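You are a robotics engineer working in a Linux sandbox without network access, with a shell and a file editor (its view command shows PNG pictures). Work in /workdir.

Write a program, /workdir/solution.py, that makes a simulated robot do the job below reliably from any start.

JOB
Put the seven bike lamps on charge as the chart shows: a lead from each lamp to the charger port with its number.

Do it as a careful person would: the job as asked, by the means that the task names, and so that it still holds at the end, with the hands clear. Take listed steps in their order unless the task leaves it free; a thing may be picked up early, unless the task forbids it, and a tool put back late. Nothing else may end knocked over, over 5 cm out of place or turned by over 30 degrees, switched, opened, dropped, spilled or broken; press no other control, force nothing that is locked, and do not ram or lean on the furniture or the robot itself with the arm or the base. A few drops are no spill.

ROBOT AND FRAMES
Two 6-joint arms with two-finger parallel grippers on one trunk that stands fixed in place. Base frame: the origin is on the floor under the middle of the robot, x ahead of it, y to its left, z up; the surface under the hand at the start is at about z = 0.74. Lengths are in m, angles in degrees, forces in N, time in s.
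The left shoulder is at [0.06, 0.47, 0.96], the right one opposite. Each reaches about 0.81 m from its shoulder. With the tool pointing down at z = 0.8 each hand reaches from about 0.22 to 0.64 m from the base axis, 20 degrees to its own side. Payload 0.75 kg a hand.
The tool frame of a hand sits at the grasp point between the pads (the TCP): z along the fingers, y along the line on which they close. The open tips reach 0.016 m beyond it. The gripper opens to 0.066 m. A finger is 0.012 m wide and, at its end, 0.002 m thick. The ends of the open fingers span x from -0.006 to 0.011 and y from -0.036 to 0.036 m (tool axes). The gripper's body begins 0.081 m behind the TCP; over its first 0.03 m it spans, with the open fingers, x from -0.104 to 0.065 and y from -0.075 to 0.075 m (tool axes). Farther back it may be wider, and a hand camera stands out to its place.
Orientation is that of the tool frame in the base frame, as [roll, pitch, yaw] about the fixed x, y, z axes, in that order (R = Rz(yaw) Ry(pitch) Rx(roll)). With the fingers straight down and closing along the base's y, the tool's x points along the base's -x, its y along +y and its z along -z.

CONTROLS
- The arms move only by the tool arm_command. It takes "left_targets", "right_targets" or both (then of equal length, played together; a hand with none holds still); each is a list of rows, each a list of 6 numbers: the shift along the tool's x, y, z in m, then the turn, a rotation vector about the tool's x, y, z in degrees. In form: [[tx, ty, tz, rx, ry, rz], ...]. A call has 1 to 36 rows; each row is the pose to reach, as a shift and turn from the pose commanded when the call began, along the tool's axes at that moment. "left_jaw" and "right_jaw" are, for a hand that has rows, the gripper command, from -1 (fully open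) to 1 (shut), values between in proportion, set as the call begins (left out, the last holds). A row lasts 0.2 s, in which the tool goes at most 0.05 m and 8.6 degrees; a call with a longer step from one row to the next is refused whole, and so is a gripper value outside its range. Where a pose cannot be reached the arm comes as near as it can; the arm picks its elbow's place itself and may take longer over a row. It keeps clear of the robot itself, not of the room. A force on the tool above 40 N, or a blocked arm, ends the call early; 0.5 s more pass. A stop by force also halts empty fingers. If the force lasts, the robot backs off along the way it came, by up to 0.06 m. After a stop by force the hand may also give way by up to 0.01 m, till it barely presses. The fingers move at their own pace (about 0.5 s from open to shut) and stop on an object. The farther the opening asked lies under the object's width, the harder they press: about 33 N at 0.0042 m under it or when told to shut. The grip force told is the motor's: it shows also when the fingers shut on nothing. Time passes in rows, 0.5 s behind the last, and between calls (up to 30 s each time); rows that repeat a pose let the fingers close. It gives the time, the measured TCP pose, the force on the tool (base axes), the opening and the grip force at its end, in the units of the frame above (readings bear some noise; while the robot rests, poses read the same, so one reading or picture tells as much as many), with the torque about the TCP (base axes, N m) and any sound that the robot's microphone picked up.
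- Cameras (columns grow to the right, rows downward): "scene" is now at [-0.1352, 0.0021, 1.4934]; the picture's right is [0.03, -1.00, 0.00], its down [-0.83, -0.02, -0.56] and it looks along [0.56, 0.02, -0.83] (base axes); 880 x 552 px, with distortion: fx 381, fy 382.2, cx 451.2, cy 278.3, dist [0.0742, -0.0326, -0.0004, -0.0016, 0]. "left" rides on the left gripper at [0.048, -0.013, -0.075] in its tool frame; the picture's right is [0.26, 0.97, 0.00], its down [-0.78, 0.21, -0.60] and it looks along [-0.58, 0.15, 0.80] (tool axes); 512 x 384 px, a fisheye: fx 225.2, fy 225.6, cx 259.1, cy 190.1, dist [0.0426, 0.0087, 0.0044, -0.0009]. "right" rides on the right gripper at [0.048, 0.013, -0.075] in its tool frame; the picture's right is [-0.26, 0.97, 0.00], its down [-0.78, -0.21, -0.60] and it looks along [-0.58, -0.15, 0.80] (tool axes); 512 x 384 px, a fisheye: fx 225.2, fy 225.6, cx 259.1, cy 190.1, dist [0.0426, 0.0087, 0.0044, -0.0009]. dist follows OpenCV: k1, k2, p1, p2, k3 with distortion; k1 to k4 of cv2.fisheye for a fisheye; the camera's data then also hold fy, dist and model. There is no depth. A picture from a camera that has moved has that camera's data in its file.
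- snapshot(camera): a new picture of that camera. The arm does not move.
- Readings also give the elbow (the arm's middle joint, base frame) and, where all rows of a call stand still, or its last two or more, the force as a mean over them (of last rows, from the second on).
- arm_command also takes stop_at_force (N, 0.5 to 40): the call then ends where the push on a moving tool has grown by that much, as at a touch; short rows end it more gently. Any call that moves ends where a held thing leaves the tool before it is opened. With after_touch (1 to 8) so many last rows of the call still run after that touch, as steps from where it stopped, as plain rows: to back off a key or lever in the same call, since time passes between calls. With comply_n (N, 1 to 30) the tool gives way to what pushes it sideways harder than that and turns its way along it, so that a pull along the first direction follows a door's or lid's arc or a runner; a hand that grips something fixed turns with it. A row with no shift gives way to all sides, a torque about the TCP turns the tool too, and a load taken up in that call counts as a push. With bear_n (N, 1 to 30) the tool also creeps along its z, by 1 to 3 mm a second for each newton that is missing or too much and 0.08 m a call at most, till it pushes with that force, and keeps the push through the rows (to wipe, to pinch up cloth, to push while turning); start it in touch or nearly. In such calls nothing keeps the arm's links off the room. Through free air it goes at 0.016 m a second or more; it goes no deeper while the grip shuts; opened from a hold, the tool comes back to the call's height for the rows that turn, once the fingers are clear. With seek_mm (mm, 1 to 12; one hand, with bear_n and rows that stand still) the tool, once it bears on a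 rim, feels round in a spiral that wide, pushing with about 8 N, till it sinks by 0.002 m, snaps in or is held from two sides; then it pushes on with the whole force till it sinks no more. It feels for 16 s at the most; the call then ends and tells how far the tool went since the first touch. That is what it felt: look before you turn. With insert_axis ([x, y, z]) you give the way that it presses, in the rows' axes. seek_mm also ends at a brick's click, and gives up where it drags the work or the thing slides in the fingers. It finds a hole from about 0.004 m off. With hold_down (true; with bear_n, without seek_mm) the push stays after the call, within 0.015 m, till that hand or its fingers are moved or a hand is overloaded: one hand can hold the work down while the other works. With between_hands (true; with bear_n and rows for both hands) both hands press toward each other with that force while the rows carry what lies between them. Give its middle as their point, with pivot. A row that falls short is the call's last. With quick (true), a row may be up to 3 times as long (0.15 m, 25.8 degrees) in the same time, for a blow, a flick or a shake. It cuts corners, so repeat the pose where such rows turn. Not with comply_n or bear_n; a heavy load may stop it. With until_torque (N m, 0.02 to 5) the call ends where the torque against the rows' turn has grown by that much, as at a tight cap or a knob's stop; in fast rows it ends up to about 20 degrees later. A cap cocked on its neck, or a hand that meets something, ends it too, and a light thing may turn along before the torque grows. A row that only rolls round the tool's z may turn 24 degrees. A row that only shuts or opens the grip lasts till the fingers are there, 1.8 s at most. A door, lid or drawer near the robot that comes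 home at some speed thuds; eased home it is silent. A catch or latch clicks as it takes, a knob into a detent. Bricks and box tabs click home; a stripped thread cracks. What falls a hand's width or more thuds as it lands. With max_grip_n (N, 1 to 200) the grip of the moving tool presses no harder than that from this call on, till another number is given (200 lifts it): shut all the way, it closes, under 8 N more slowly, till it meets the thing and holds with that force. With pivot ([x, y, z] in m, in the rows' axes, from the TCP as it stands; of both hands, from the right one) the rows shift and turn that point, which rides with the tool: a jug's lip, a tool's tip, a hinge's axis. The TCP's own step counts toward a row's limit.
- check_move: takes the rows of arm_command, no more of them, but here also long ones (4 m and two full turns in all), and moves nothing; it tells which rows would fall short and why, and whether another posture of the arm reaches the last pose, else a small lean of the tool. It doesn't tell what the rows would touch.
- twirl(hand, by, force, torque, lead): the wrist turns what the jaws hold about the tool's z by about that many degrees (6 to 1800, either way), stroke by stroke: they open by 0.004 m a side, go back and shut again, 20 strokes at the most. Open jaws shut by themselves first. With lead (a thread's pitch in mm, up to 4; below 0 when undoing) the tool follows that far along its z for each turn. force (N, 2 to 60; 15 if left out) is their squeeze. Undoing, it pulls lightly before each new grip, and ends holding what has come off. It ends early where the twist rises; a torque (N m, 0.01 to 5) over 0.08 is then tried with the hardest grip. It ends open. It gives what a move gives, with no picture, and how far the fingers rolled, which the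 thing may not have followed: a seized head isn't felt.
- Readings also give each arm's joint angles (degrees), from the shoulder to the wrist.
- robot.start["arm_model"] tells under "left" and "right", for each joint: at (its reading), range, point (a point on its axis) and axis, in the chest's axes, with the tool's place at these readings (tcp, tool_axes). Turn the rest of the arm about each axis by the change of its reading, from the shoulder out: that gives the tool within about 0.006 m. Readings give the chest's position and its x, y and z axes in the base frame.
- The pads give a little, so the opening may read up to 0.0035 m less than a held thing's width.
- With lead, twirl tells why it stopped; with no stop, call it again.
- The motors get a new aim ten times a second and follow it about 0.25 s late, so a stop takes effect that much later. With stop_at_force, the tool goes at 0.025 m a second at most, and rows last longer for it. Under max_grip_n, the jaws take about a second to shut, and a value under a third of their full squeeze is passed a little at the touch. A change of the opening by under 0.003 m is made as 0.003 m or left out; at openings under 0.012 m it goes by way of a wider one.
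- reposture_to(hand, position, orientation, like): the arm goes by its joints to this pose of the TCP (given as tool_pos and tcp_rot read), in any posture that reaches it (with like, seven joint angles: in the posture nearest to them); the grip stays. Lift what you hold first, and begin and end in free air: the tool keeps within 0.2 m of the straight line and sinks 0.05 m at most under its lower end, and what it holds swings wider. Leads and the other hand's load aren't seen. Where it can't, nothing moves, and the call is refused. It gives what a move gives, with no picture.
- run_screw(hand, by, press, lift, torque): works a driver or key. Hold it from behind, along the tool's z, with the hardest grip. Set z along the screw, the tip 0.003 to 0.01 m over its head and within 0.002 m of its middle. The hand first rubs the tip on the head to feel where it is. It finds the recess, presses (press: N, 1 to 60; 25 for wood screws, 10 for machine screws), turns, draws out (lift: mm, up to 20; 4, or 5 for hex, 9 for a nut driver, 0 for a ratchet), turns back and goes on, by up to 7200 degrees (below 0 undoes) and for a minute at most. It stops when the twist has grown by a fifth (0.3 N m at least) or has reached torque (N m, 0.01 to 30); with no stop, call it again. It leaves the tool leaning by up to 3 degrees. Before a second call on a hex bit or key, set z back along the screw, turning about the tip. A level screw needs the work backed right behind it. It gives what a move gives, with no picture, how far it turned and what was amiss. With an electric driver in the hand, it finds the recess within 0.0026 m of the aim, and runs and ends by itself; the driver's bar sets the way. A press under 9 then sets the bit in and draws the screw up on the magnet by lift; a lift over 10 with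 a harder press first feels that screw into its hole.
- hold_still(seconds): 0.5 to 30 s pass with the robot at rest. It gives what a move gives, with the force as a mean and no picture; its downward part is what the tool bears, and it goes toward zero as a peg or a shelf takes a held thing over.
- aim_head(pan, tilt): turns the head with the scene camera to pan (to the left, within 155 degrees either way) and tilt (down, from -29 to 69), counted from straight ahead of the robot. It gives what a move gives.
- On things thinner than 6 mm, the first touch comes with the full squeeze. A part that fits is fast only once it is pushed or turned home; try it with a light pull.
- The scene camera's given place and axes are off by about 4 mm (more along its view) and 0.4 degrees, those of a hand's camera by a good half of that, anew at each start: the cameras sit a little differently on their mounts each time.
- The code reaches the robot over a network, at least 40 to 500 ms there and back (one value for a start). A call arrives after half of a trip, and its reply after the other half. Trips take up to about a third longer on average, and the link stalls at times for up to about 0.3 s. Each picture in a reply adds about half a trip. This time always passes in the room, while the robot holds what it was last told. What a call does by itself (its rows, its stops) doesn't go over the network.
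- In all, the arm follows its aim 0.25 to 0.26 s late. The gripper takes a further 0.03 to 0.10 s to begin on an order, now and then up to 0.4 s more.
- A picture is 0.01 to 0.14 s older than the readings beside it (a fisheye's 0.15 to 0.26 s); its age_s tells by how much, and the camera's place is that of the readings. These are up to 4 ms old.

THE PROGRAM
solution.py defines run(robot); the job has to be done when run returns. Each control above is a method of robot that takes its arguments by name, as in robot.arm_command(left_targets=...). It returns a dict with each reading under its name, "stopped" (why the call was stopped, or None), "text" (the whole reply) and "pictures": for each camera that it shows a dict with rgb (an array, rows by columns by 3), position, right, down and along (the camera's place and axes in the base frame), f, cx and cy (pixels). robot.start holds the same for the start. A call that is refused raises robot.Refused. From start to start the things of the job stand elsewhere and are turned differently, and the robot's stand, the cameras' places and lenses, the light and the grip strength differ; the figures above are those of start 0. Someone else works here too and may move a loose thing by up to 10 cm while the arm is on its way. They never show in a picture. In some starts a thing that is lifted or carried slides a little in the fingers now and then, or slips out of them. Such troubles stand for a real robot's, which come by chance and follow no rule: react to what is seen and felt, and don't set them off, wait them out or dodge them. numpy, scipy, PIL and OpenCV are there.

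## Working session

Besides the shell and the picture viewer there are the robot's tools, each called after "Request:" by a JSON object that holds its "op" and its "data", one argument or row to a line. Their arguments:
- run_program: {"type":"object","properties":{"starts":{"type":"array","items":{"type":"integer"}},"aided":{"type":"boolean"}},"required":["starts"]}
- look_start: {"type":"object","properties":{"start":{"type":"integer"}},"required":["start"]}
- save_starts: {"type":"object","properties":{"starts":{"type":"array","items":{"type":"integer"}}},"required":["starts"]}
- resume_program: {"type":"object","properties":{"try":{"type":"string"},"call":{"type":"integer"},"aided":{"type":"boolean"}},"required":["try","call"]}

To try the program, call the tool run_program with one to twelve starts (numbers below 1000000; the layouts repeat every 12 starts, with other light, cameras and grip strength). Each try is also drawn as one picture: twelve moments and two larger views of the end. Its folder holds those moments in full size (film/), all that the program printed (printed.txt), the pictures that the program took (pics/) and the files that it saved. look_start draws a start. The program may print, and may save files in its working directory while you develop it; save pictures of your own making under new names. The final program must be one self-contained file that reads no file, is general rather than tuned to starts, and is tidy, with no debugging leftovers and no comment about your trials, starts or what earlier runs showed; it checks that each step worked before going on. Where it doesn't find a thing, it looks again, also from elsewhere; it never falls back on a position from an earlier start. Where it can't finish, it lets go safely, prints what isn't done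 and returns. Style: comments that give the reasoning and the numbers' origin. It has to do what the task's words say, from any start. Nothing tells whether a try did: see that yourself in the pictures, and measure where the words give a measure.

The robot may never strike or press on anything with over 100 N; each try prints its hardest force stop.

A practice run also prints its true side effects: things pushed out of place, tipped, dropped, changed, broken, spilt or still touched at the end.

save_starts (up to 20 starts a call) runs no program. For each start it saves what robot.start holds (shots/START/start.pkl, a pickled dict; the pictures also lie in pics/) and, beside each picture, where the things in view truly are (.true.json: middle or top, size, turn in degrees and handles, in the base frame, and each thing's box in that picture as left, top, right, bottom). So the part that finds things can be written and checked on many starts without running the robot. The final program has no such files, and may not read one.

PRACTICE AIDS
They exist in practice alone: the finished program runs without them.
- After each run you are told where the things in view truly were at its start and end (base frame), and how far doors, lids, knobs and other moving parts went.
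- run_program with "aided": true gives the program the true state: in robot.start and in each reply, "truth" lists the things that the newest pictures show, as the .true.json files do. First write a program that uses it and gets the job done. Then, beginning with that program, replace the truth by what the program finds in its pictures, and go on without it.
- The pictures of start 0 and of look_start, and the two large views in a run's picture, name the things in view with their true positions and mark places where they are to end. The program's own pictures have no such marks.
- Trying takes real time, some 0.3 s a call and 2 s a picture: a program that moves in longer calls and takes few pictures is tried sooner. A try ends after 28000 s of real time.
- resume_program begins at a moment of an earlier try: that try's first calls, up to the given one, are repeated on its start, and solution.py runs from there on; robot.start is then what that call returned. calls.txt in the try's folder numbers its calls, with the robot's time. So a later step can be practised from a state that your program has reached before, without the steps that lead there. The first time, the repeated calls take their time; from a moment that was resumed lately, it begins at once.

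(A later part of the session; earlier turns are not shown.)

```bash
cd /workdir && cat src/1_geometry.py src/6_hand.py src/7_track.py
```

```text
import collections
import copy
import functools
import itertools
import re
import types
import numpy as np
import cv2
from scipy.optimize import least_squares, linear_sum_assignment
from scipy.spatial.transform import Rotation

#DEVLIB
N = dev.start_number(); LIMIT = 7200  #DEV
VAR = dict(seek=N % 2 == 1)  #DEV
MM = 1e-3
TABLE = 0.74

# ---------------------------------------------------------------- geometry
def turn(axis, degrees):
    c, s = np.cos(np.radians(degrees)), np.sin(np.radians(degrees))
    return np.array({'x': [[1, 0, 0], [0, c, -s], [0, s, c]],
                     'y': [[c, 0, s], [0, 1, 0], [-s, 0, c]],
                     'z': [[c, -s, 0], [s, c, 0], [0, 0, 1]]}[axis])

def from_rotvec(degrees):
    return cv2.Rodrigues(np.radians(np.asarray(degrees, float)))[0]

def to_rotvec(R):
    return Rotation.from_matrix(R).as_rotvec(degrees=True)

def attitude(heading, lean):
    return turn('z', heading) @ turn('y', -lean) @ np.diag([-1.0, 1.0, -1.0])

def between(poses, step, degrees):
    """Poses along the straight legs through `poses` (the first left out), no farther apart than given."""
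    for (pa, Ra), (pb, Rb) in zip(poses, poses[1:]):
        swing = to_rotvec(Ra.T @ Rb)
        n = int(max(1, np.ceil(np.linalg.norm(pb - pa) / step), np.ceil(np.linalg.norm(swing) / degrees)))
        for i in range(1, n + 1):
            yield pa + (pb - pa) * i / n, Ra @ from_rotvec(swing * i / n)

def heading_vector(heading):
    return turn('z', heading)[:, 0]

def wrap(degrees):
    return (degrees + 180.0) % 360.0 - 180.0

UP = np.array([0.0, 0.0, 1.0])
SHOULDER = {'left': np.array([0.06, 0.47, 0.96]), 'right': np.array([0.06, -0.47, 0.96])}
UPPER_ARM, CRANK, FOREARM, WRIST = 0.306, 11.31, 0.300, 0.200

def forward(side, q):
    base = turn('z', q[0])
    elbow = SHOULDER[side] + base @ turn('y', q[1] + CRANK)[:, 2] * UPPER_ARM
    fore = base @ turn('y', q[1] + q[2])
    R = fore @ turn('z', q[3]) @ turn('y', q[4]) @ turn('z', q[5])
    return elbow + fore[:, 2] * FOREARM + R[:, 2] * WRIST, R

def inverse(side, p, R):
    w = p - R[:, 2] * WRIST - SHOULDER[side]
    azimuth = np.degrees(np.arctan2(w[1], w[0]))
    e = np.arccos(np.clip((w @ w - UPPER_ARM ** 2 - FOREARM ** 2) / (2 * UPPER_ARM * FOREARM), -1, 1))
    s = np.arctan2(np.hypot(w[0], w[1]), w[2]) - np.arctan2(FOREARM * np.sin(e), UPPER_ARM + FOREARM * np.cos(e))
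    e, s = np.degrees(e), np.degrees(s)
    M = (turn('z', azimuth) @ turn('y', s + e)).T @ R
    wrist = np.degrees([np.arctan2(M[1, 2], M[0, 2]), np.arccos(np.clip(M[2, 2], -1, 1)), np.arctan2(M[2, 1], -M[2, 0])])
    return np.r_[azimuth, s - CRANK, e + CRANK, wrist]

class Camera:
    def __init__(self, picture):
        self.rgb = picture['rgb']
        self.grey = self.rgb.astype(np.float32).mean(2)
        self.shade = {False: cv2.GaussianBlur(self.grey, (0, 0), 0.6), True: -cv2.GaussianBlur(self.rgb.min(2).astype(np.float32), (0, 0), 0.6)}
        self.brightest = np.percentile(-self.shade[True], 99.9)
        self.clear = np.ones_like(self.grey)
        self.p = np.array(picture['position'], float)
        u, _, vt = np.linalg.svd(np.array([picture['right'], picture['down'], picture['along']], float).T)
        self.R = u @ vt
        self.f = np.array([picture['f'], picture['fy']])
        self.c = np.array([picture['cx'], picture['cy']])
        self.k = np.array(picture['dist'], float)
        self.fisheye = picture['model'] == 'fisheye'

    def placed(self, p, R):
        other = copy.copy(self)
        other.p, other.R = p, R
        return other

    def _lens(self, X):
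        k = self.k
        if self.fisheye:
            r = np.hypot(X[..., 0], X[..., 1]) + 1e-12
            t = np.arctan2(r, X[..., 2])
            t2 = t * t
            gain = t * (1 + t2 * (k[0] + t2 * (k[1] + t2 * (k[2] + t2 * k[3])))) / r
            return X[..., :2] * gain[..., None] * self.f + self.c
        x, y = X[..., 0] / X[..., 2], X[..., 1] / X[..., 2]
        r2 = np.minimum(x * x + y * y, 2.2)
        gain = 1 + r2 * (k[0] + r2 * (k[1] + r2 * k[4]))
        return np.stack([x * gain + 2 * k[2] * x * y + k[3] * (r2 + 2 * x * x),
                         y * gain + k[2] * (r2 + 2 * y * y) + 2 * k[3] * x * y], -1) * self.f + self.c

    def project(self, P):
        return self._lens((np.asarray(P, float) - self.p) @ self.R)

    def rays(self, uv):
        uv = np.asarray(uv, float)
        m, k = (uv - self.c) / self.f, self.k
        if self.fisheye:
            d = np.linalg.norm(m, axis=-1) + 1e-12
            t = d
            for _ in range(10):
                t2 = t * t
                t = d / (1 + t2 * (k[0] + t2 * (k[1] + t2 * (k[2] + t2 * k[3]))))
            v = np.concatenate([m * (np.sin(t) / d)[..., None], np.cos(t)[..., None]], -1)
        else:
            v = np.concatenate([m, np.ones_like(m[..., :1])], -1)
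            for _ in range(10):
                v[..., :2] += (uv - self._lens(v)) / self.f
        return v @ self.R.T

    def on_plane(self, uv, point, normal):
        v = self.rays(uv)
        return self.p + v * (((point - self.p) @ normal) / (v @ normal))[..., None]

    def sample(self, P, image=None, outside=0):
        uv = self.project(P).astype(np.float32)
        return cv2.remap(self.grey if image is None else image, uv[..., 0], uv[..., 1], cv2.INTER_LINEAR, borderValue=outside)

# ---------------------------------------------------------------- one arm
HEEL, TOE = np.array([8.1, 0, 16.3]) * MM, np.array([-1.8, 0, 16.0]) * MM
OPEN = 0.066
CASING = np.array(list(itertools.product((-0.104, 0, 0.065), (-0.075, 0, 0.075), [-0.078])))

class Hand:
    GIVE = np.array([0.75, 0.19, 0.11, 0.9, 0.5, 4.0])

    def __init__(self, robot, side):
        self.robot, self.side, self.sign = robot, side, 1 if side == 'left' else -1
        self.model = ArmModel(side, robot.start)
        self.reply = robot.start
        self.aim = read_pose(robot.start, side)
        self.sag = np.array([0, -0.3, 0, 0, 0, 0.0])
        self.drag = np.array([0.13, 0.7, 0.4, 0.25, 0.3, 0.25])
        self.parked = self.shut = self.snapped = self.popped = self.fell_short = False

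    def joints(self):
        return inverse(self.side, *read_pose(self.reply, self.side))

    def pose(self):
        return self.model.tool(self.joints())

    def gap(self):
        return self.reply[self.side + '_finger_gap']

    def strain(self, p, R):
        """0 for an easy pose, growing toward a stretched arm or a straight wrist; infinite out of reach."""
        q, wrist = self.model.joints_for(p, R), p - WRIST * R[:, 2]
        elbow, heading = q[2] - CRANK, np.degrees(np.arctan2(-R[0, 1], R[1, 1]))
        if not (20 < elbow < 150 and q[1] < 68 and 14 < q[4] < 100 and abs(q[3]) < 100 and abs(q[5]) < 168 and abs(q[0] - heading - q[5]) < 120):
            return np.inf
        if np.hypot(wrist[0], max(abs(wrist[1]) - 0.15, 0)) < 0.18:
            return np.inf
        casing = p + CASING @ R.T
        near = np.max((0.175 - casing[:, 0]) * (casing[:, 2] < 0.88), initial=0)
        return (max(50 - elbow, 0) / 14) ** 2 + (max(30 - q[4], 0) / 8) ** 2 + (max(q[1] - 62, 0) / 4) ** 2 + (near / 0.005) ** 2

    def command(self, aims, **options):
        """One call through poses as the motors read them. Gives whether it ran to its end."""
        p0, R0 = self.aim
        rows = [np.r_[R0.T @ (p - p0), to_rotvec(R0.T @ R)].tolist() for p, R in aims]
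        self.reply = self.robot.arm_command(**{self.side + '_targets': rows}, **options)
        for sound in re.findall('snap|pop', str(self.reply.get('heard'))):
            self.popped |= sound == 'pop' and not self.snapped
            self.snapped = sound == 'snap'
        if 'heard' in self.reply: log('   HEARD', self.reply['heard'])  #DEV
        if self.reply['stopped'] and 'stop_at_force' not in options: log('   STOP', self.side, self.reply['stopped'][:110])  #DEV
        if 'out of reach' in self.reply['text']: log('   SHORT', re.search('row .*', self.reply['text'])[0][:110])  #DEV
        ended = not self.reply['stopped'] and 'out of reach' not in self.reply['text']
        self.aim = aims[-1] if ended else read_pose(self.reply, self.side)
        return ended

    def find_aim(self, *directions):
        """Any stop sets the aim to the measured pose, and a small step against a contact or the joints' friction brings one."""
        for direction in directions:
            if not self.reply['stopped']:
                p, R = self.aim
                self.command([(p + k * 3 * MM * direction, R) for k in (1, 2, 3)], stop_at_force=0.5)
        if not self.reply['stopped']:
            log('   NO RESYNC')  #DEV
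            self.aim = read_pose(self.reply, self.side)

    def send(self, aims, gap=None, **options):
        """Go through poses as the motors read them; overlong steps and calls are split. Gives whether nothing ended it early."""
        if gap is not None:
            options[self.side + '_jaw'], self.shut = float(1 - 2 * gap / OPEN), gap == 0
        aims, before = list(between([self.aim] + list(aims), 0.048, 8.2)), self.joints()
        ended = all(self.command(aims[first:first + 36], **options) for first in range(0, len(aims), 36))
        self.fell_short = 'out of reach' in self.reply['text']
        if not ended:
            self.find_aim(UP)
        self.parked = False
        self.model.moved(0.98 * np.exp(-np.abs(self.joints() - before).max() / 25))
        return ended

    def move(self, *poses, step=0.035, free=True, **options):
        """Go through true poses, aiming past each by what the joints' friction and sag will hold back."""
        q = self.joints()
        lag, way, aims = inverse(self.side, *self.aim) - q, np.zeros(6), []
        for p, R in between([self.pose(), *poses], step, 6.5):
            goal = self.model.joints_for(p, R)
            moves = np.abs(goal - q) > 0.03
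            way = np.where(moves, np.sign(goal - q), way)
            lag = np.where(moves, self.sag + way * self.drag, lag)
            q = np.where(moves, goal, q)
            aims.append(forward(self.side, q + lag))
        arrived = self.send(aims + aims[-1:], **options)
        if free and arrived:
            miss = np.clip(q - self.joints(), -0.6, 0.6) * (way != 0)
            self.sag += 0.4 * miss
            self.drag = np.maximum(self.drag + 0.15 * miss * way, 0.05)
        return arrived

    def creep(self, shift):
        """A slow, straight step that keeps the joints' lag as it is."""
        p, R = self.aim
        self.send(between([(p, R), (p + shift, R)], 1.2 * MM, 1))

    def grip(self, gap):
        self.send([self.aim] * 3, gap=gap)

    def bear(self, inward, force, rows=3, **options):
        """Let the robot push along `inward` by itself, then take the load off. Gives the tool's pose under that load."""
        self.send([self.aim] * rows, bear_n=force, insert_axis=(self.pose()[1].T @ inward).tolist(), **options)
        loaded = self.pose()
        self.find_aim(inward, -inward)
        return loaded

    def press(self, point, direction, steps):
        """Go through (true pose, force) steps, pushing `point` (tool axes) along `direction`, by aiming past each by the joints' give."""
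        q = self.joints()
        def at(q):
            p, R = self.model.tool(q)
            return p + R @ point
        levers = np.stack([(at(q + d) - at(q)) / np.radians(0.01) for d in np.eye(6) * 0.01])
        p, R = forward(self.side, q)
        go = inverse(self.side, p + 3 * MM * direction, R) - q
        lag = self.sag + self.drag * np.sign(go) * (np.abs(go) > 0.02 * np.abs(go).max())
        self.send([forward(self.side, self.model.joints_for(*pose) + lag + self.GIVE * (levers @ direction) * force) for pose, force in steps])

    def park(self):
        if not self.parked:
            p, R = self.pose()
            self.move((np.r_[p[:2], max(p[2], TABLE + 0.12)], R), (np.array([0.32, self.sign * 0.38, TABLE + 0.19]), attitude(0, 0)), step=0.045)
            self.parked = True

    def look(self, station, skip=(), least=1):
        """A picture, placed by the arm's model after that has learnt from the station's marks in it."""
        raw = Camera(self.robot.snapshot(camera=self.side)['pictures'][self.side])
        q = self.model.joints_of(raw)
        raw.clear = open_view(raw.placed(*self.model.mount()), self.gap())
        self.marks = self.model.register(raw, q, station, skip, least)
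        return self.model.camera(raw, q)

# ---------------------------------------------------------------- which plug is which
class Plug:
    def __init__(self, kind, place):
        self.kind, self.place, self.pitch = kind, place, 0
        self.partner = self.socket = None
        self.dragged = self.snapped = self.seated = False
        self.refuted = []
        self.misses = self.topples = 0

def apart(a, b):
    """How far a plug has moved between two places; a turn counts by what it moves its ends."""
    return np.linalg.norm(a[:2] - b[:2]) + 0.02 * np.radians(abs(wrap(a[2] - b[2])))

def doubt(credit):
    return 25 * max(0.78 - credit, 0)

def pair_up(found):
    """The leads as they were laid out, each with its two plugs side by side: [(wide, lamp end)], and whether all are sure."""
    leads, sure = [], True
    for wide, end, count in ((BLACK_WIDE, ROUND, 4), (WHITE_WIDE, SMALL, 3)):
        wides, ends = (sorted((one for one in found if one[0] is kind), key=lambda one: -one[2])[:count + 2] for kind in (wide, end))
        cost = np.array([[apart(a[1], b[1]) / 0.015 + doubt(a[2]) + doubt(b[2]) for b in ends] for a in wides]).reshape(len(wides), len(ends))
        pairs = sorted(zip(*linear_sum_assignment(cost.clip(max=25))), key=lambda pair: cost[pair])[:count]
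        sure &= len(pairs) == count and all(cost[pair] < 7 for pair in pairs)
        for i, j in pairs:
            a, b = Plug(*wides[i][:2]), Plug(*ends[j][:2])
            a.partner, b.partner = b, a
            leads.append((a, b))
    return leads, sure

def in_view(cameras, plug):
    p, R = lying(plug.kind, plug.place)
    ends = p + np.outer([-0.03, 0, 0.025], R[:, 0])
    return any(np.linalg.norm((p - camera.p)[:2]) < 0.8 * (camera.p[2] - TABLE) and camera.sample(ends[None], camera.clear).min() > 0.5 for camera in cameras)

def identify(plugs, found, cameras):
    """The likeliest match of the plugs on the table to the things seen: {plug: sighting}."""
    things, readings = gather(found), {}
    cost = np.full((len(plugs), len(things) + len(plugs)), 1e3)
    for i, plug in enumerate(plugs):
        for j, thing in enumerate(things):
            one = next((one for one in thing if one.kind is plug.kind), None)
            if one:
                credit = one.credit - 0.5 * max(thing[0].credit - one.credit, 0) - 0.08 * sum(apart(one.place, place) < 0.012 for place in plug.refuted)
                d = apart(plug.place, one.place)
                moved = 1 + 1.2 * np.log1p(d / 0.01) + d / 0.1 if plug.dragged else 2 * np.log1p(d / 0.004) + d / 0.05
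                cost[i, j] = moved - 5 * np.exp(-(d / 0.006) ** 2) + doubt(credit) - np.clip(50 * (credit - 0.62), 0, 10)
                readings[i, j] = one._replace(credit=credit)
        cost[i, len(things) + i] = 9 if in_view(cameras, plug) else 1.5
    return {plugs[i]: readings[i, j] for i, j in zip(*linear_sum_assignment(cost)) if j < len(things)}

def covered(place, span, face):
    """How far (above 0) a loose plug lies within the loop of a lead that is plugged in at the two y of `span`."""
    inside = min(place[1] - min(span), max(span) - place[1])
    return inside + 0.025 - 0.4 * max(face - 0.06 - place[0], 0)

def plan(leads, spans, face):
    """Leads of one colour in the order to take them, each with its lamp; `spans` holds each lamp's (y of port, y of lamp)."""
    def cost(lead, lamp, others, later):
        span, places = spans[lamp], [plug.place for other in others for plug in other]
        depths = np.array([covered(place, span, face) for place in places])
        cramped = np.array([1 + (abs(place[1]) < abs(np.mean(span))) for place in places])
        barred = sum(min(span) < y < max(span) for other in later for y in spans[other])
        ways = np.abs([plug.place[1] - y for plug, y in zip(lead, span)]).clip(max=0.3)
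        return (cramped * np.clip(depths / 0.02, 0, 1)) @ (1 + depths / 0.1) + 0.2 * barred + 10 * ways @ ways + 1.5 * len(others) * (ways.max() == 0.3)

    @functools.cache
    def best(leads, lamps):
        ways = [(cost(lead, lamp, leads - {lead}, lamps - {lamp}), (lead, lamp), best(leads - {lead}, lamps - {lamp})) for lead in leads for lamp in lamps]
        return min(((now + later, [step] + steps) for now, step, (later, steps) in ways), key=lambda way: way[0], default=(0, []))
    return best(frozenset(leads), frozenset(spans))[1]
```

```bash
cd /workdir && cat src/5_model.py src/3_station.py; cat runs/019_start87/log.txt | head -30; ls runs/019_start87 runs/019_start87/pics
```

```text
# ---------------------------------------------------------------- arm calibration
class ArmModel:
    SPREAD = np.r_[[1.5, 1.2, 1.5, 3, 2, 3], [2.5] * 3, [0.3] * 3, [5, 5, 1]]
    PLAY = np.array([0.12, 0.1, 0.15, 0.25, 0.25, 0.25])

    def __init__(self, side, start):
        self.side = side
        p, R = read_pose(start, side)
        camera = Camera(start['pictures'][side])
        self.mount_p, self.mount_R = R.T @ (camera.p - p), R.T @ camera.R
        self.x = np.zeros(21)
        self.P = np.diag(np.r_[self.SPREAD, self.PLAY] ** 2)

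    def see_fingers(self, raw, gap):
        shift, match = find_mount(raw.placed(self.mount_p, self.mount_R), gap)
        if match > 0.5:
            self.x[6:9] = shift
            self.P[6:9, 6:9] = np.eye(3) * 0.4 ** 2
        return match > 0.5

    def joints_of(self, camera):
        R = camera.R @ self.mount_R.T
        return inverse(self.side, camera.p - R @ self.mount_p, R)

    def tool(self, q, x=None):
        x = self.x if x is None else x
        p, R = forward(self.side, q + x[:6] + x[15:])
        return p + x[12:15] * MM, R

    def mount(self, x=None):
        x = self.x if x is None else x
        return self.mount_p + x[6:9] * MM, from_rotvec(x[9:12]) @ self.mount_R

    def camera(self, camera, q, x=None):
        (p, R), (mp, mR) = self.tool(q, x), self.mount(x)
        return camera.placed(p + R @ mp, R @ mR)

    def joints_for(self, p, R):
        return inverse(self.side, p - self.x[12:15] * MM, R) - self.x[:6] - self.x[15:]

    def moved(self, keep):
        self.x[15:] *= keep
        self.P[15:] *= keep
        self.P[:, 15:] *= keep
        self.P[15:, 15:] += np.diag(self.PLAY ** 2) * (1 - keep ** 2)

    def linearise(self, predict, x):
        base = predict(x)
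        return base, np.stack([(predict(x + d) - base) / 0.01 for d in np.eye(21) * 0.01], -1)

    def update(self, predict, seen, noise):
        x, weight = self.x.copy(), np.ones(len(seen))
        for i in range(5):
            base, J = self.linearise(predict, x)
            if i > 1:
                weight = 1 / (1 + (np.linalg.norm(seen - base, axis=1) / (2.5 * noise)) ** 2)
            H = J.reshape(-1, 21)
            K = np.linalg.solve(H @ self.P @ H.T + np.diag(np.repeat(noise ** 2 / weight, 2)), H @ self.P).T
            x = self.x + K @ ((seen - base).ravel() + H @ (x - self.x))
        return x, self.P - K @ H @ self.P, np.linalg.norm(seen - predict(x), axis=1)

    def register(self, raw, q, station, skip=(), least=1):
        use = np.array([i for i in range(len(MARKS)) if i not in skip])
        points = station.world(MARKS[use])
        base, J = self.linearise(lambda x: self.camera(raw, q, x).project(points), self.x)
        rough = np.sqrt(np.einsum('nai,ij,naj->n', J, self.P, J)).min() > 6
        found = dark_marks(self.camera(raw, q), station, 0.04 if rough else 0.006)
        if len(found) < least:
            return []
        fits = (np.abs(found[None, :, 2:] - MARK_SIZE[use, None]) < MARK_SIZE[use, None] * (0.4 if rough else 0.2) + 1.6 * MM).all(2)
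        best = (0, [])
        spread = np.einsum('nai,ij,mbj->namb', J, self.P, J)
        for i, j in zip(*np.nonzero(fits)):
            pairs, cost = self._grow(i, j, base, spread, found[:, :2], fits, 1.0 if rough else 0.35)
            best = max(best, (len(pairs) - cost / 14, pairs))
        if len(best[1]) < least:
            return []
        i, j = np.array(best[1]).T
        noise = np.where(use[i] >= 14, 0.4, 0.2)
        x, P, miss = self.update(lambda x: self.camera(raw, q, x).project(points[i]), found[j, :2], noise)
        good = miss < 4 * noise
        if good.sum() < max(least, 0.6 * len(i)):
            return []
        self.x, self.P = x, (P + P.T) / 2
        return sorted(use[i[good]].tolist())

    @staticmethod
    def _grow(i, j, base, spread, seen, fits, noise):
        n = len(base)
        at, C, fits = base.copy(), spread.reshape(2 * n, 2 * n).copy(), fits.copy()
        pairs, cost = [], 0.0
        while True:
            S = C.reshape(n, 2, n, 2)[np.arange(n), :, np.arange(n)] + noise ** 2 * np.eye(2)
            gap = seen[None] - at[:, None]
            d2 = np.einsum('nma,nab,nmb->nm', gap, np.linalg.inv(S), gap)
            if pairs:
                rank = np.where(fits & (d2 < 12), d2 + np.log(np.linalg.det(S))[:, None], np.inf)
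                i, j = np.unravel_index(rank.argmin(), rank.shape)
                if np.isinf(rank[i, j]):
                    return pairs, cost
            elif d2[i, j] > 20:
                return [], 0.0
            K = C[:, 2 * i:2 * i + 2] @ np.linalg.inv(S[i])
            at, C = at + (K @ gap[i, j]).reshape(n, 2), C - K @ C[2 * i:2 * i + 2]
            fits[i], fits[:, j] = False, False
            pairs.append((i, j))
            cost += d2[i, j]

def read_pose(reply, side):
    return np.array(reply[side + '_tool_pos'], float), Rotation.from_euler('xyz', reply[side + '_tcp_rot'], degrees=True).as_matrix()


# ---------------------------------------------------------------- station
PORT_Z, LAMP_Z = 30 * MM, 52 * MM
PORTS = np.array([[0, (3 - k) * 32 * MM, PORT_Z] for k in range(7)])
LAMPS = np.array([[0, y * MM, LAMP_Z] for y in (360, 300, 240, 180, -180, -240, -300)])
DIGITS = PORTS + np.array([[0, y, z] for y, z in ((.2, 18.7), (.5, 19), (-.5, 19.3), (-.5, 19.2), (.2, 19.6), (.4, 19.1), (-.2, 21.1))]) * MM
MARKS = np.vstack([PORTS, LAMPS, DIGITS])
MARK_SIZE = np.array([[13, 5.5]] * 7 + [[5.5, 5.5]] * 4 + [[9.5, 4]] * 3 + [[10, 14]] * 7) * MM

class Station:
    def __init__(self, x, y, heading):
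        self.origin, self.heading = np.array([x, y, TABLE]), heading
        self.R = turn('z', heading)
        self.inward = self.R[:, 0]

    def world(self, local):
        return self.origin + np.asarray(local, float) @ self.R.T

    def local(self, world):
        return (np.asarray(world, float) - self.origin) @ self.R

def dark_marks(camera, station, margin, step=0.5 * MM):
    Y, Z = np.meshgrid(np.arange(-0.33 - margin, 0.39 + margin, step), np.arange(0.016 - margin, 0.070 + margin, step))
    face = camera.sample(station.world(np.stack([np.zeros_like(Y), Y, Z], -1)))
    size = int(10 * MM / step) | 1
    ground = cv2.morphologyEx(face, cv2.MORPH_CLOSE, np.ones((size, size), np.uint8))
    shade = face / np.maximum(ground, 1)
    count, labels, stats, _ = cv2.connectedComponentsWithStats(((shade < 0.62) & (ground > 35)).astype(np.uint8))
    found = []
    for i in range(1, count):
        x, y, w, h, area = stats[i]
        if not (2 * MM < w * step < 19 * MM and 1.5 * MM < h * step < 21 * MM):
            continue
        box = np.s_[max(y - 5, 0):y + h + 5, max(x - 5, 0):x + w + 5]
        blob = (labels[box] == i).astype(np.uint8)
        rim = cv2.dilate(blob, np.ones((5, 5), np.uint8))
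        ring = cv2.dilate(rim, np.ones((3, 3), np.uint8)) > rim
        if np.percentile(face[box][ring], 8) < 0.62 * np.median(ground[box][blob > 0]):
            continue
        weight = rim * np.clip(0.85 - shade[box], 0, 0.5)
        centre = [0, (weight * Y[box]).sum() / weight.sum(), (weight * Z[box]).sum() / weight.sum()]
        found.append(np.r_[camera.project(station.world(centre)), w * step, h * step])
    return np.array(found).reshape(-1, 4)

def find_station(camera):
    X, Y = np.meshgrid(np.arange(0.36, 0.74, 2 * MM), np.arange(-0.55, 0.60, 2 * MM), indexing='ij')
    ground = cv2.morphologyEx(camera.grey, cv2.MORPH_CLOSE, np.ones((5, 5), np.uint8))
    shade = 1 - camera.grey / np.maximum(ground, 40)
    best = (-1e9,)
    for heading in np.arange(-15, 15.1, 1.0):
        probes = np.vstack([MARKS[:14], MARKS[:14] + [0, 10 * MM, 0], MARKS[:14] - [0, 10 * MM, 0], PORTS - [0, 0, 10 * MM]])
        probes[14:21, 1] += 6 * MM; probes[28:35, 1] -= 6 * MM
        weights = np.r_[np.ones(14), -0.5 * np.ones(28), -np.ones(7)]
        if heading == -15:
            layers = {z: camera.sample(np.stack([X, Y, np.full_like(X, TABLE + z)], -1), shade) for z in set(probes[:, 2])}
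        score = np.zeros_like(X)
        for point, weight in zip(probes @ turn('z', heading).T, weights):
            shift = np.float32([[1, 0, -point[1] / (2 * MM)], [0, 1, -point[0] / (2 * MM)]])
            score += weight * cv2.warpAffine(layers[point[2]], shift, X.shape[::-1])
        i = np.unravel_index(score.argmax(), score.shape)
        best = max(best, (score[i], X[i], Y[i], heading))
    smooth = cv2.GaussianBlur(shade, (0, 0), 0.6)
    fit = least_squares(lambda s: 1 - camera.sample(Station(*s).world(MARKS[None, :14]), smooth)[0].astype(float), best[1:],
                        diff_step=None, x_scale=[MM, MM, 0.2], jac=lambda s: np.stack([(
                            camera.sample(Station(*(s - d)).world(MARKS[None, :14]), smooth)[0] - camera.sample(Station(*(s + d)).world(MARKS[None, :14]), smooth)[0]) / (2 * d.sum()) for d in np.diag([MM, MM, 0.2])], 1).astype(float))
    return Station(*fit.x), best[0]

class Numbers:
    """Keeps the sharpest view of each lamp's label and each port's digit, and matches them."""
    def __init__(self, station):
        v, u = np.mgrid[23:-24:-1, 18:-19:-1] * 0.5 * MM
        labels = [lamp + np.stack([21 * MM + 1.37 * v, 1.37 * u, 14 * MM + 0 * u], -1) for lamp in LAMPS]
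        digits = [port + np.stack([0 * u, u, 19.3 * MM + v], -1)[6:-6, 6:-6] for port in PORTS]
        self.grids = [station.world(grid) for grid in labels + digits]
        self.patches, self.sharpness = [None] * 14, np.zeros(14)

    def see(self, camera):
        for k, grid in enumerate(self.grids):
            a, b, c = camera.project(grid[[15, 16, 15], [12, 12, 13]])
            sharpness = np.linalg.svd([b - a, c - a])[1][1]
            if sharpness > self.sharpness[k] and camera.sample(grid[4:-4, 5:-5], camera.clear).min() > 0.5:
                self.patches[k], self.sharpness[k] = cv2.GaussianBlur(camera.sample(grid), (0, 0), 1.0), sharpness

    def read(self):
        """The port of each lamp, and the lamps whose match is in doubt."""
        match = np.array([[0 if label is None or digit is None else cv2.matchTemplate(label, digit, cv2.TM_CCOEFF_NORMED).max()
                           for digit in self.patches[7:]] for label in self.patches[:7]])
        ports = linear_sum_assignment(-match)[1]
        self.match = match
        return ports, [k for k, port in enumerate(ports) if match[k, port] < max(0.75, match[k].max())]

   3 station [591.2 -55.9 740. ] 0.07588333614911173 5.173594085674267
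   5 calibrate right 0
   7 calibrate right 0
   9 calibrate right 0
  11 calibrate right 0
  13 calibrate right 0
  15 calibrate right 0
  17 calibrate right 0
  19 calibrate right 0
  19 Traceback (most recent call last):
  File "solution.py", line 1569, in run
    job.work()
    ~~~~~~~~^^
  File "solution.py", line 1536, in work
    self.survey()
    ~~~~~~~~~~~^^
  File "solution.py", line 961, in survey
    self.calibrate(hand)
    ~~~~~~~~~~~~~~^^^^^^
  File "solution.py", line 925, in calibrate
    raise GiveUp(f'the {hand.side} hand could not make out the charger')
<run_path>.GiveUp: the right hand could not make out the charger

  20 END 0 sim 28 real 141
runs/019_start87:
calls.txt
film
film.png
log.txt
pics
printed.txt
rec000.pkl
solution.py

runs/019_start87/pics:
000_left.json
000_left.png
000_right.json
000_right.png
000_scene.json
000_scene.png
004_scene.json
004_scene.png
006_right.json
006_right.png
009_right.json
009_right.png
011_right.json
011_right.png
014_right.json
014_right.png
016_right.json
016_right.png
018_right.json
018_right.png
021_right.json
021_right.png
023_right.json
023_right.png
026_scene.json
026_scene.png
```

View /workdir/runs/019_start87/pics/004_scene.png

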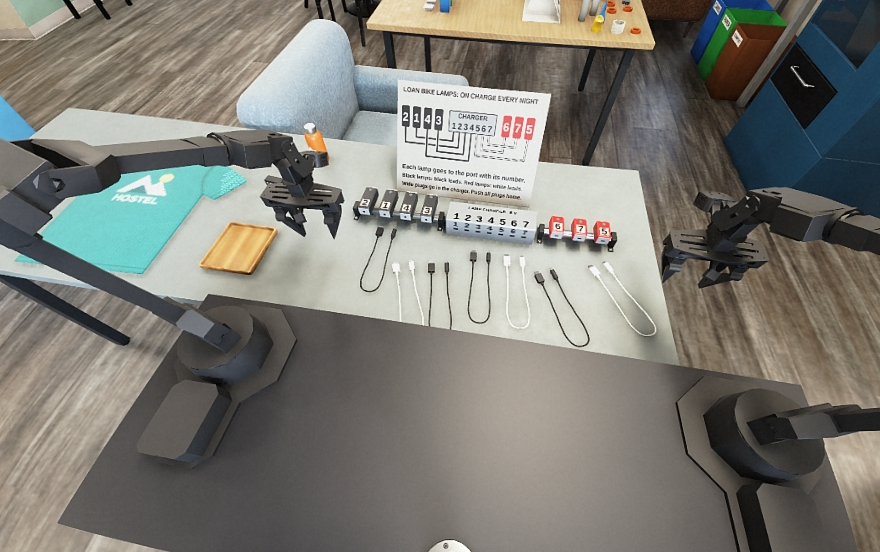

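```bash
cd /workdir && grep -h "station" runs/01[4589]_*/log.txt | awk '{print $3,$4,$5,$6,$7,$8,$9}' | sort | head -60
```

```text
[504. 10.7 740. ] 0.13884748127684537 5.862805132375797 
[507.3 6.2 740. ] -0.11546627531978565 6.396762400865555 
[509.1 13.5 740. ] -0.36481694141707144 5.619959773204755 
[509.9 15.4 740. ] 0.16440888336667947 8.500715895264875 
[510.9 13. 740. ] -0.24949586568412901 6.704383343050722 
[511.9 11. 740. ] -0.2662108695431743 6.9204177057836205 
[512.8 6.1 740. ] 0.35981459729719445 7.657251818978693 
[515.6 8.5 740. ] 0.4603532874703971 6.569839778007008 
[515.7 12.6 740. ] -0.28497810763152365 8.777640030020848 
[515.7 5.8 740. ] -0.149940542997284 8.40220293123275 
[515.9 14. 740. ] 0.03294254904477886 7.754446345148608 
[516.3 11.4 740. ] 0.0031999291438730075 5.133151908987202 
[516.3 15.8 740. ] -0.24615143154007954 6.179638833156787 
[516.5 10.5 740. ] -0.09099561302897072 7.670742308255285 
[516.9 5.7 740. ] 0.5590209911405907 5.321242789970711 
[517.1 14.8 740. ] 0.10730955402958052 6.851474474824499 
[517.5 6.3 740. ] 0.05712265523781366 7.0010008835815825 
[517.6 5.1 740. ] 0.7870310426233955 5.896014075027779 
[518.3 6. 740. ] 0.3308712125058968 7.897313854482491 
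[518.7 -2.9 740. ] 0.03238531554303932 7.539095046697184 
[518.8 7.2 740. ] 0.26820412767786317 8.333288809517398 
[519.5 14.4 740. ] 0.14022151901936333 7.362402865313925 
[519.5 8.5 740. ] 0.24610342911176447 8.38902047733427 
[519.6 12.4 740. ] -0.16461354558053795 8.139632439939305 
[520.4 22.6 740. ] -0.4042492478440329 7.212944334489293 
[521.7 0.6 740. ] 0.41521625479123364 6.787036555324448 
[522.1 14.4 740. ] -0.06492774179803946 11.018300437368453 
[522.4 8.1 740. ] 0.005397089487678841 9.50144594151061 
[522.6 12.1 740. ] -0.14475447587742768 6.8739273945684545 
[522.6 7.3 740. ] -0.06707747544486457 5.454391518753255 
[523. 10.4 740. ] 0.02272055530467293 6.092863017285708 
[523.2 14.9 740. ] -0.20367038217626707 6.177414643025259 
[523.6 3.8 740. ] 0.5177272706422169 5.551609285583254 
[524. 8.2 740. ] 0.5431665499561298 4.821632437724475 
[524.1 9.6 740. ] -0.11298974161837876 7.783422909677029 
[524.3 17.3 740. ] 0.08525493425352958 8.421188857173547 
[524.4 3.9 740. ] -0.2509038879131318 6.229505199356936 
[524.6 9.1 740. ] 0.4367527596516307 6.691618823329918 
[524.9 17.9 740. ] 0.019304603908061265 9.008735980227357 
[525.4 14.3 740. ] -0.08465510364291433 8.105128419643734 
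[525.8 6.8 740. ] -0.17520751565351433 5.924120527517516 
[526.6 8.8 740. ] 0.37675293118893893 8.057386554195546 
[527. 12.3 740. ] -0.5348962008481458 7.442951174103655 
[527.3 13.1 740. ] -0.0821316902987634 5.866985417087562 
[527.7 9.5 740. ] 0.43981524074280054 7.336895097454544 
[528.5 15.5 740. ] 0.19457530012565835 5.501416682556737 
[529.8 18.2 740. ] -0.1103319963834751 5.150496130692773 
[591.2 -55.9 740. ] 0.07588333614911173 5.173594085674267 
```

```bash
cd /workdir && python summ.py 019 78 80 84 88 89 86; cat show.py seq.py
```

```text
start78 vvvvvvvvvv  ; room v shWw g16.8 lay v shS g11.9 lay  ; 99 R8: v g10.5 odddd!  ; 142 Bw0: v g16.8 oddd!  ; 182 R10: v g10.5 odddd!  ; 225 Bw2: v g16.8 odd!  ; 262 Bw1: v g16.8 od!  ; 298 R7: v g10.5 oddd!  ; 341 Bw3: v shBw g16.8 lay | v shBw g16.8 lay | v g18.9 lay | v g18.5 lay | v g18.9 lay | v g18.5 lay | v g16.8 o k o k lay | v g18.9 lay PUT OFF a black wide plug would not go in  ; 581 R9: v shR g10.1 lay | v g10.5 oddd!  ; 649 Ww6: v g16.8 odd!  ; 689 S12: v g11.9 od K!  ; 742 S11: v g7.7 lay TIP | v g7.7 lay TIP | v g8.0 lay TIP | v g8.0 lay TIP | PUT OFF a small flat plug would not go in  ; 838 Ww5: v g8.8 lay TIP | v g8.8 lay TIP | v g8.8 lay TIP | vv g8.8 lay TIP | PUT OFF a white wide plug would not go in  ; 931 S13: v shS g11.9 lay | v g11.9 o K!  ; 1010 Ww4: vv shWw g2.1 lay | v g16.8 odd! CHECK  ; room vvvvvvvvvvvvvvvvvvvvvv PUT OFF a white wide plug was not found again  ; 1176 Bw3: v g16.8 oddd!  ; 1223 Ww5: vvvvvvvvvvvvvvvvvvvvvv PUT OFF a white wide plug was not found again  ; 1305 S11: END 12 sim 1307 real 7230
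start80 vvvvvv  ; room v shWw g17.0 lay v shS g11.8 lay  ; room v shR g10.2 lay  ; 111 R8: v g10.6 odddd!  ; 159 Bw0: v shBw g1.0 | vvvv shBw g1.3 | vvvv shBw g1.3 | vvvv shBw g1.3 | vvvvvvvvvvvvvvvvvvvvvv PUT OFF a black wide plug was not found again  ; 311 Bw1: vvvv shBw g16.6 lay | v g17.9 lay | vvvv g18.9 lay | v g9.0 lay TIP | v g9.0 lay TIP | v g9.0 lay TIP | v shBw PUT OFF a black wide plug lies out of reach  ; 462 R7: v g10.6 od!  ; 501 R10: v g10.6 od!  ; 539 Bw2: v g16.6 od!  ; 576 Bw3: v shBw g16.6 lay | v g17.0 od!  ; 643 R9: v shR g10.6 lay | v g10.2 oddddd!  ; 727 S11: v g11.8 oddd!  ; 772 Ww5: v g16.6 odd!  ; 812 Ww6: v shWw g1.6 lay | v g16.6 od!  ; 870 S12: v g11.8 od!  ; 908 S13: v shS g11.8 lay | v g7.7 lay TIP | v g7.7 lay TIP | v g7.7 lay TIP | v shS g7.7 lay TIP | PUT OFF a small flat plug would not go in  ; 1045 Ww4: v shWw g17.0 lay | v g18.9 lay | v g18.9 lay | v g19.2 lay | v g18.9 lay | v g19.2 lay | v shWw g9.3 lay TIP | v shWw g0.0 PUT OFF a white wide plug would not go in CHECK  ; 1277 Bw1: vvvv g3.5 lay | v g17.9 lay | END 10 sim 1341 real 7365
start84 vvvvvv  ; room v shWw g16.7 lay v shS g11.8 lay  ; 75 Bw2: v g16.7 od!  ; 106 R10: v g10.6 odddd!  ; 146 R9: v g10.6 odddd!  ; 185 Bw3: v g16.7 odd!  ; 220 Bw0: vv shBw g16.7 lay | vvvv g16.7 odd!  ; 281 R8: v g10.3 o k o k lay | v shR g10.3 lay | v g10.3 oddd!  ; 450 Bw1: v shBw g16.7 lay | v g10.6 | vv g16.7 od!  ; 521 R7: v shR g10.3 lay | v g10.3 od!  ; 579 S11: v g11.8 odd!  ; 614 Ww5: v g16.7 odd!  ; 647 Ww6: v g16.7 odd!  ; 681 S12: v g11.8 oddddd!  ; 722 S13: v shS g11.8 lay | v g8.0 lay TIP | v g8.0 lay TIP | v g8.0 lay TIP | v g8.0 lay TIP | PUT OFF a small flat plug would not go in  ; 836 Ww4: v shWw g17.1 lay | v shWw g16.0 lay | v g8.7 lay TIP | v g8.7 lay TIP | v g8.7 lay TIP |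 v g8.7 lay TIP | PUT OFF a white wide plug would not go in CHECK DOUBTFUL black wide 1 DOUBTFUL black wide 0  ; 995 S13: END 12 sim 998 real 7220
start86 vvvvvv  ; room v shWw g16.8 lay v shS g11.8 lay  ; 95 R8: v g10.4 oddddd!  ; 146 Bw0: v g16.8 odd!  ; 188 R10: v g10.4 oddd!  ; 234 Bw2: v g16.8 od!  ; 273 Bw3: v shBw g16.8 lay | v g16.8 od!  ; 340 R9: v shR g10.4 lay | v g10.4 oddddd!  ; 421 Bw1: v g16.8 od!  ; 461 R7: v shR g10.6 lay | v shR g10.6 lay | v g10.4 odddddd!  ; 566 S11: v g12.0 od!  ; 607 Ww5: v shWw g16.8 lay | v shWw g16.8 lay | v g8.8 lay TIP | v shWw SHORT g17.0 lay | v shWw g17.4 lay | vv g17.0 o k dddddd rg d!  ; 847 S12: v g12.0 odd!  ; 893 Ww6: v g16.8 o k dddddd odddddd k lay | v g16.8 od!  ; 1085 S13: v shS g12.0 lay | v g12.0 oddd! rg dddddd  ; 1191 Ww4: END 13 sim 1194 real 7379
start88 vvvvvv  ; room v shWw g16.8 lay v shS g11.7 lay  ; 75 R8: vvvv g10.5 odd!  ; 120 Bw0: vvvv g16.8 odd!  ; 163 R10: v g10.5 od!  ; 194 Bw2: v g16.8 odd!  ; 228 Bw1: v g16.8 odd!  ; 265 R7: v g10.1 od!  ; 298 Bw3: v shBw g16.8 lay | v g16.8 odd!  ; 357 R9: v shR g10.5 lay | v g10.5 oddddd!  ; 425 S11: v g11.7 od!  ; 458 Ww5: v g16.8 odd!  ; 491 Ww6: v shWw g1.6 lay | v g16.8 od!  ; 539 S12: v g12.1 odddd!  ; 578 S13: v shS g11.7 lay | v shS g14.4 lay | v g14.4 lay | v g14.4 lay | v shS g12.1 lay | v g13.3 lay | v g8.2 lay TIP | v g8.2 lay TIP PUT OFF a small flat plug would not go in  ; 747 Ww4: v shWw g9.0 lay TIP | v shWw g16.8 lay | v shWw g16.8 lay | v g16.8 odd! CHECK DOUBTFUL black wide 0  ; 875 S13: v shS g9.0 lay | v shS g9.4 lay pop thud | CHECK DOUBTFUL black wide 2 DOUBTFUL black wide 0 v g7.8 lay TIP | thud v g7.8 lay TIP | v g7.8 lay TIP | v shS g7.8 lay TIP | PUT OFF a small flat plug would not go in  ; 1037 Bw2: v g16.8 od! CHECK DOUBTFUL black wide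 0  ; 1090 S13: END 13 sim 1093 real 7449
start89 vvvvvv  ; room v shWw g16.7 lay vv shS g11.9 lay  ; room vvvv shS g11.9 lay v shWw g16.9 lay  ; 161 Bw2: v g16.9 od!  ; 201 R10: v g10.4 k oddddd!  ; 277 Bw0: v g16.7 odd!  ; 321 R8: v g10.4 K!  ; 367 R9: v g10.4 K!  ; 408 Bw3: vv shBw g16.7 lay | v g16.7 odd!  ; room v shS nohover vv shS PUT OFF a small flat plug lies out of reach  ; 502 Bw1: v shBw g16.7 lay | thud v g16.7 od!  ; 574 R7: v shR g10.4 lay | v g10.4 K!  ; 650 Ww6: v g16.9 odd!  ; 695 S12: v g11.9 od!  ; 737 S11: vvvvvvvvvvvv shS nohover | vv shS PUT OFF a small flat plug lies out of reach  ; 797 Ww5: v shWw g1.8 lay | v shWw PUT OFF a white wide plug lies out of reach  ; 823 S11: vvvv shS g11.9 lay | v shS g11.9 lay | v g11.9 odd!  ; 947 Ww5: v shWw g1.6 lay | v g16.9 odd! CHECK DOUBTFUL black wide 0  ; 1045 S13: v shS nohover | vvvvv shS g0.0 | vvvv shS nohover | vvvvvvv shS nohover | vvvvv shS nohover | vvvvvvvvv shS nohover | vvv shS nohover | vvvvvvvvvvvv shS nohover PUT OFF a small flat plug would not go in  ; 1254 Ww4: v shWw PUT OFF a white wide plug lies out of reach CHECK DOUBTFUL black wide 2 rg dddddd DOUBTFUL black wide 0  ; 1317 S13: vvvvvvvv shS nohover | vv shS nohover | vv shS PUT OFF a small flat plug lies out of reach  ; 1371 Ww4: v shWw PUT OFF a white wide plug lies out of reach CHECK DOUBTFUL black wide 0  ; 1404 S13: v shS g0.0 | END 12 sim 1425 real 7275
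"""show.py run start idx... : pictures at those call numbers (nearest picture at or before) -> /tmp/a.png"""
import sys,dev,cv2,numpy as np
L=dev.load('runs/%s_start%s'%(sys.argv[1],sys.argv[2])); ims=[]
for i in map(int,sys.argv[3:]):
    while L[i][0]!='snapshot': i-=1
    (k,p),=L[i][2]['pictures'].items(); rgb=p['rgb']
    if k=='scene': rgb=cv2.resize(rgb[180:372,300:600] if 0 else rgb[165:390,290:590],(640,480),interpolation=cv2.INTER_CUBIC)
    else: rgb=cv2.resize(rgb,(640,480),interpolation=cv2.INTER_CUBIC)
    rgb=np.ascontiguousarray(rgb); cv2.putText(rgb,'%d %s'%(i,k),(4,18),0,0.6,(255,0,0),2); ims.append(rgb)
n=2 if len(ims) in(2,4) else 3
while len(ims)%n: ims.append(ims[0]*0)
cv2.imwrite('/tmp/a.png',np.vstack([np.hstack(ims[k:k+n]) for k in range(0,len(ims),n)])[...,::-1])
"""seq.py run start first count : rectified scene pictures in sequence"""
import sys,dev as D,cv2,numpy as np
from w1 import top
rows=[]
run=sys.argv[1]; S=1.3; per=3
for spec in sys.argv[2:]:
    s,a,n=map(int,spec.split(':'))
    L=D.load('runs/%s_start%s'%(run,s))
    sc=[i for i,e in enumerate(L) if e[0]=='snapshot' and 'scene' in e[2]['pictures']][a:a+n]
    for i in sc:
        im=np.ascontiguousarray(top(L[i][2]['pictures']['scene'],S)); cv2.putText(im,'%s %d'%(s,i),(3,12),0,0.45,(255,0,0),1); rows.append(im)
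while len(rows)%per: rows.append(rows[0]*0)
cv2.imwrite('/tmp/a.png',np.vstack([np.hstack(rows[k:k+per]) for k in range(0,len(rows),per)])[...,::-1])
```

```bash
cd /workdir && grep -n -A200 "connect small flat socket 13 attempt 0" runs/019_start84/log.txt | grep -v "^--" | cut -c1-230 | head -75
```

```text
342: 479 == connect small flat socket 13 attempt 0 t 722.5 real 5662
343- 482 view 0.395 0.397 we(386,404,119)0.92 st(386,404,120)0.66 st(421,414,81)0.90 st(386,404,119)0.68
344- 482    moved white wide [418.1 489.8  29. ] [386.5 403.7 119.2] 0.92
345- 482    moved small flat [394.7 396.6  87.9] [421.1 414.1  80.8] 0.90
346- 482 lean inf 12
347- 482 -- shift small flat None
348- 484 hover left small flat Grip(toe=0.005, opening=0.022000000000000002, lean=18, backward=False) match 0.90 [-1.8 -0.6  0.9] at [419.3 413.4  81.8] [0. 0.] []
349- 484    clear [ 3.3  3.3  3.3  0.2  0.2  0.2  3.5  3.5  3.5  0.   0.   0.   0.   0.   0.   5.9  0.7  0.  62.2 48.7 36.1] Grip(toe=0.005, opening=0.027000000000000003, lean=18, backward=False)
350- 487 take off [2.3 0.8 0.5] dz -1.2 gap 11.8
351- 487 spot 6.9 [384. -22. -35.] None
352- 492 == connect small flat socket 13 attempt 1 t 748.7 real 5830
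353- 494 view 0.384 -0.022 st(384,-24,-32)0.90
354- 494 lean 0.0 16
355- 497 hover right small flat Grip(toe=np.float64(0.00668980551792397), opening=0.027000000000000003, lean=16, backward=False) match 0.96 [-2.  -0.2  0.1] at [381.6 -24.5 -31.6] [13.5 84.2] [15, 20]
356- 497    clear [7.5 7.5 7.5 7.5 7.5 7.5 7.5 7.5 7.5] Grip(toe=np.float64(0.00668980551792397), opening=0.027000000000000003, lean=16, backward=False)
357- 500 take off [-1.7  1.5  1. ] dz -0.5 gap 8.0
358- 500 spot 4.3 [360. -46. -35.] None
359- 505    tip 1 [-10.4 -17.2   8.6]
360- 507 == connect small flat socket 13 attempt 2 t 772.4 real 5987
361- 509 view 0.360 -0.046 st(353,-53,-48)0.93
362- 509    moved small flat [360. -46. -35.] [353.1 -53.1 -47.7] 0.93
363- 509 lean 0.0 16
364- 511 hover right small flat Grip(toe=np.float64(0.00668980551792397), opening=0.027000000000000003, lean=16, backward=False) match 0.97 [-1.5  0.4  0.4] at [351.6 -52.7 -47.2] [12.2 85.9] [13, 17]
365- 511    clear [22.9 22.9 18.6 34.1 34.1 28.1 37.6 37.6 31.6] Grip(toe=np.float64(0.00668980551792397), opening=0.018000000000000002, lean=16, backward=False)
366- 514 take off [-0.   1.5  0.8] dz -0.8 gap 8.0
367- 514 spot 3.9 [396. -34. -35.] None
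368- 519    tip 2 [12.2 19.9 13.1]
369- 521 == connect small flat socket 13 attempt 3 t 794.2 real 6127
370- 523 view 0.396 -0.034 st(410,-15,-9)0.92
371- 523    moved small flat [396. -34. -35.] [409.5 -15.4  -9.1] 0.92
372- 523 lean 0.0 16
373- 525 hover right small flat Grip(toe=np.float64(0.00668980551792397), opening=0.027000000000000003, lean=16, backward=False) match 0.96 [-1.3 -0.6  1.2] at [408.3 -16.   -7.9] [-0.6 89.7] [4, 18, 19, 20]
374- 525    clear [0. 0. 0. 0. 0. 0. 0. 0. 0.] Grip(toe=np.float64(0.00668980551792397), opening=0.027000000000000003, lean=16, backward=False)
375- 528 take off [-1.8  3.1  0.7] dz -0.2 gap 8.0
376- 528 spot 3.6 [372. -46. -35.] None
377- 533    tip 3 [-11.9 -17.2   8.8]
378- 535 == connect small flat socket 13 attempt 4 t 814.6 real 6228
379- 537 view 0.372 -0.046 st(364,-54,-43)0.91
380- 537    moved small flat [372. -46. -35.] [363.5 -54.1 -43.5] 0.91
381- 537 lean 0.0 16
382- 539 hover right small flat Grip(toe=np.float64(0.00668980551792397), opening=0.027000000000000003, lean=16, backward=False) match 0.96 [-1.8 -1.4  1. ] at [361.7 -55.5 -42.5] [ 0.3 89.7] [13, 17]
383- 539    clear [14.8 14.8 12.8 15.5 15.5 13.5 15.5 15.5 13.5] Grip(toe=np.float64(0.00668980551792397), opening=0.018000000000000002, lean=16, backward=False)
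384- 542 take off [0.1 1.3 1.4] dz -1.4 gap 8.0
385- 542 spot 4.1 [408. -34. -35.] None
386- 547    tip 4 [13.9 19.  11.5]
387- 549 == connect small flat socket 13 attempt 5 t 836.3 real 6330
388- 549 PUT OFF a small flat plug would not go in
389- 549 == connect white wide socket 4 attempt 0 t 836.3 real 6330
390- 552 view 0.369 0.323 we(422,313,80)0.92 st(422,313,80)0.69 st(423,313,79)0.69
391- 552    moved white wide [369.3 322.6  74. ] [421.8 312.7  79.8] 0.92
392- 552 lean inf 12
393- 552 -- shift white wide None
394- 554 hover left white wide Grip(toe=0.005, opening=0.027000000000000003, lean=18, backward=False) match 0.96 [-2.1  0.6 -4.5] at [419.7 313.2  75.3] [0. 0.] []
395- 554    clear [118.5  72.8  45.5  79.4  43.9  28.6 119.7  76.6  44.6  42.1  18.2  12.9  75.2  66.3  45.   65.2  65.2  62.8  74.2  74.2  74.2] Grip(toe=0.016, opening=0.023000000000000003, lean=18, backward=False)
396- 557 take off [-0.2  0.9  0.6] dz -0.5 gap 17.1
397- 557 spot 5.9 [384.  14.   0.] None
398- 562 == connect white wide socket 4 attempt 1 t 860.4 real 6512
399- 564 view 0.384 0.014 rd(397,39,-30)0.69 we(381,29,-38)0.93 st(381,29,-39)0.63 st(419,42,-22)0.92 st(381,29,-38)0.62
400- 564    moved white wide [384.  14.   0.] [381.2  29.1 -38.1] 0.93
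401- 564    moved small flat [408. -34. -35.] [418.9  41.8 -22.4] 0.92
402- 564 lean inf 12
403- 564 -- shift white wide None
404- 566 hover left white wide Grip(toe=0.005, opening=0.027000000000000003, lean=18, backward=False) match 0.79 [ 2.6 -2.5  0. ] at [383.8  26.5 -38.1] [0. 0.] [4, 18, 19, 20]
405- 566    clear [ 5.2  5.2  5.2  3.9  3.9  3.9 16.  15.5 15.5  0.5  0.5  0.5 74.7 42.5 39.6 51.6  7.8  0.  91.2 57.7 44.9] Grip(toe=0.011, opening=0.032, lean=18, backward=False)
406- 569 take off [-0.  -2.7 -0.3] dz 0.3 gap 16.0
407- 569 spot 3.0 [384. -22.   0.] None
408- 574 == connect white wide socket 4 attempt 2 t 878.0 real 6661
409- 576 view 0.384 -0.022 we(373,6,-50)0.93 st(417,46,-18)0.93
410- 576    moved white wide [384. -22.   0.] [373.4   6.3 -50.3] 0.93
411- 576    moved small flat [418.9  41.8 -22.4] [416.9  46.1 -17.5] 0.93
412- 576 lean 3.9894448366927673 18
413- 579 hover right white wide Grip(toe=np.float64(0.00756362337679456), opening=0.032, lean=18, backward=False) match 0.73 [ 1.5 -5.8  0.8] at [374.9   0.5 -49.5] [0. 0.] [13]
414- 579    clear [0.  0.  0.  0.  0.  0.  2.2 2.2 2.2] Grip(toe=np.float64(0.00756362337679456), opening=0.032, lean=18, backward=False)
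415- 582 take off [1.7 3.4 0.2] dz -0.7 gap 8.7
416- 582 spot 8.8 [ 420. -286.  -35.] None
```

```bash
cd /workdir && python show.py 019 84 482 484 494 497 509 511 523 525 537
```

```text
(no output)
```

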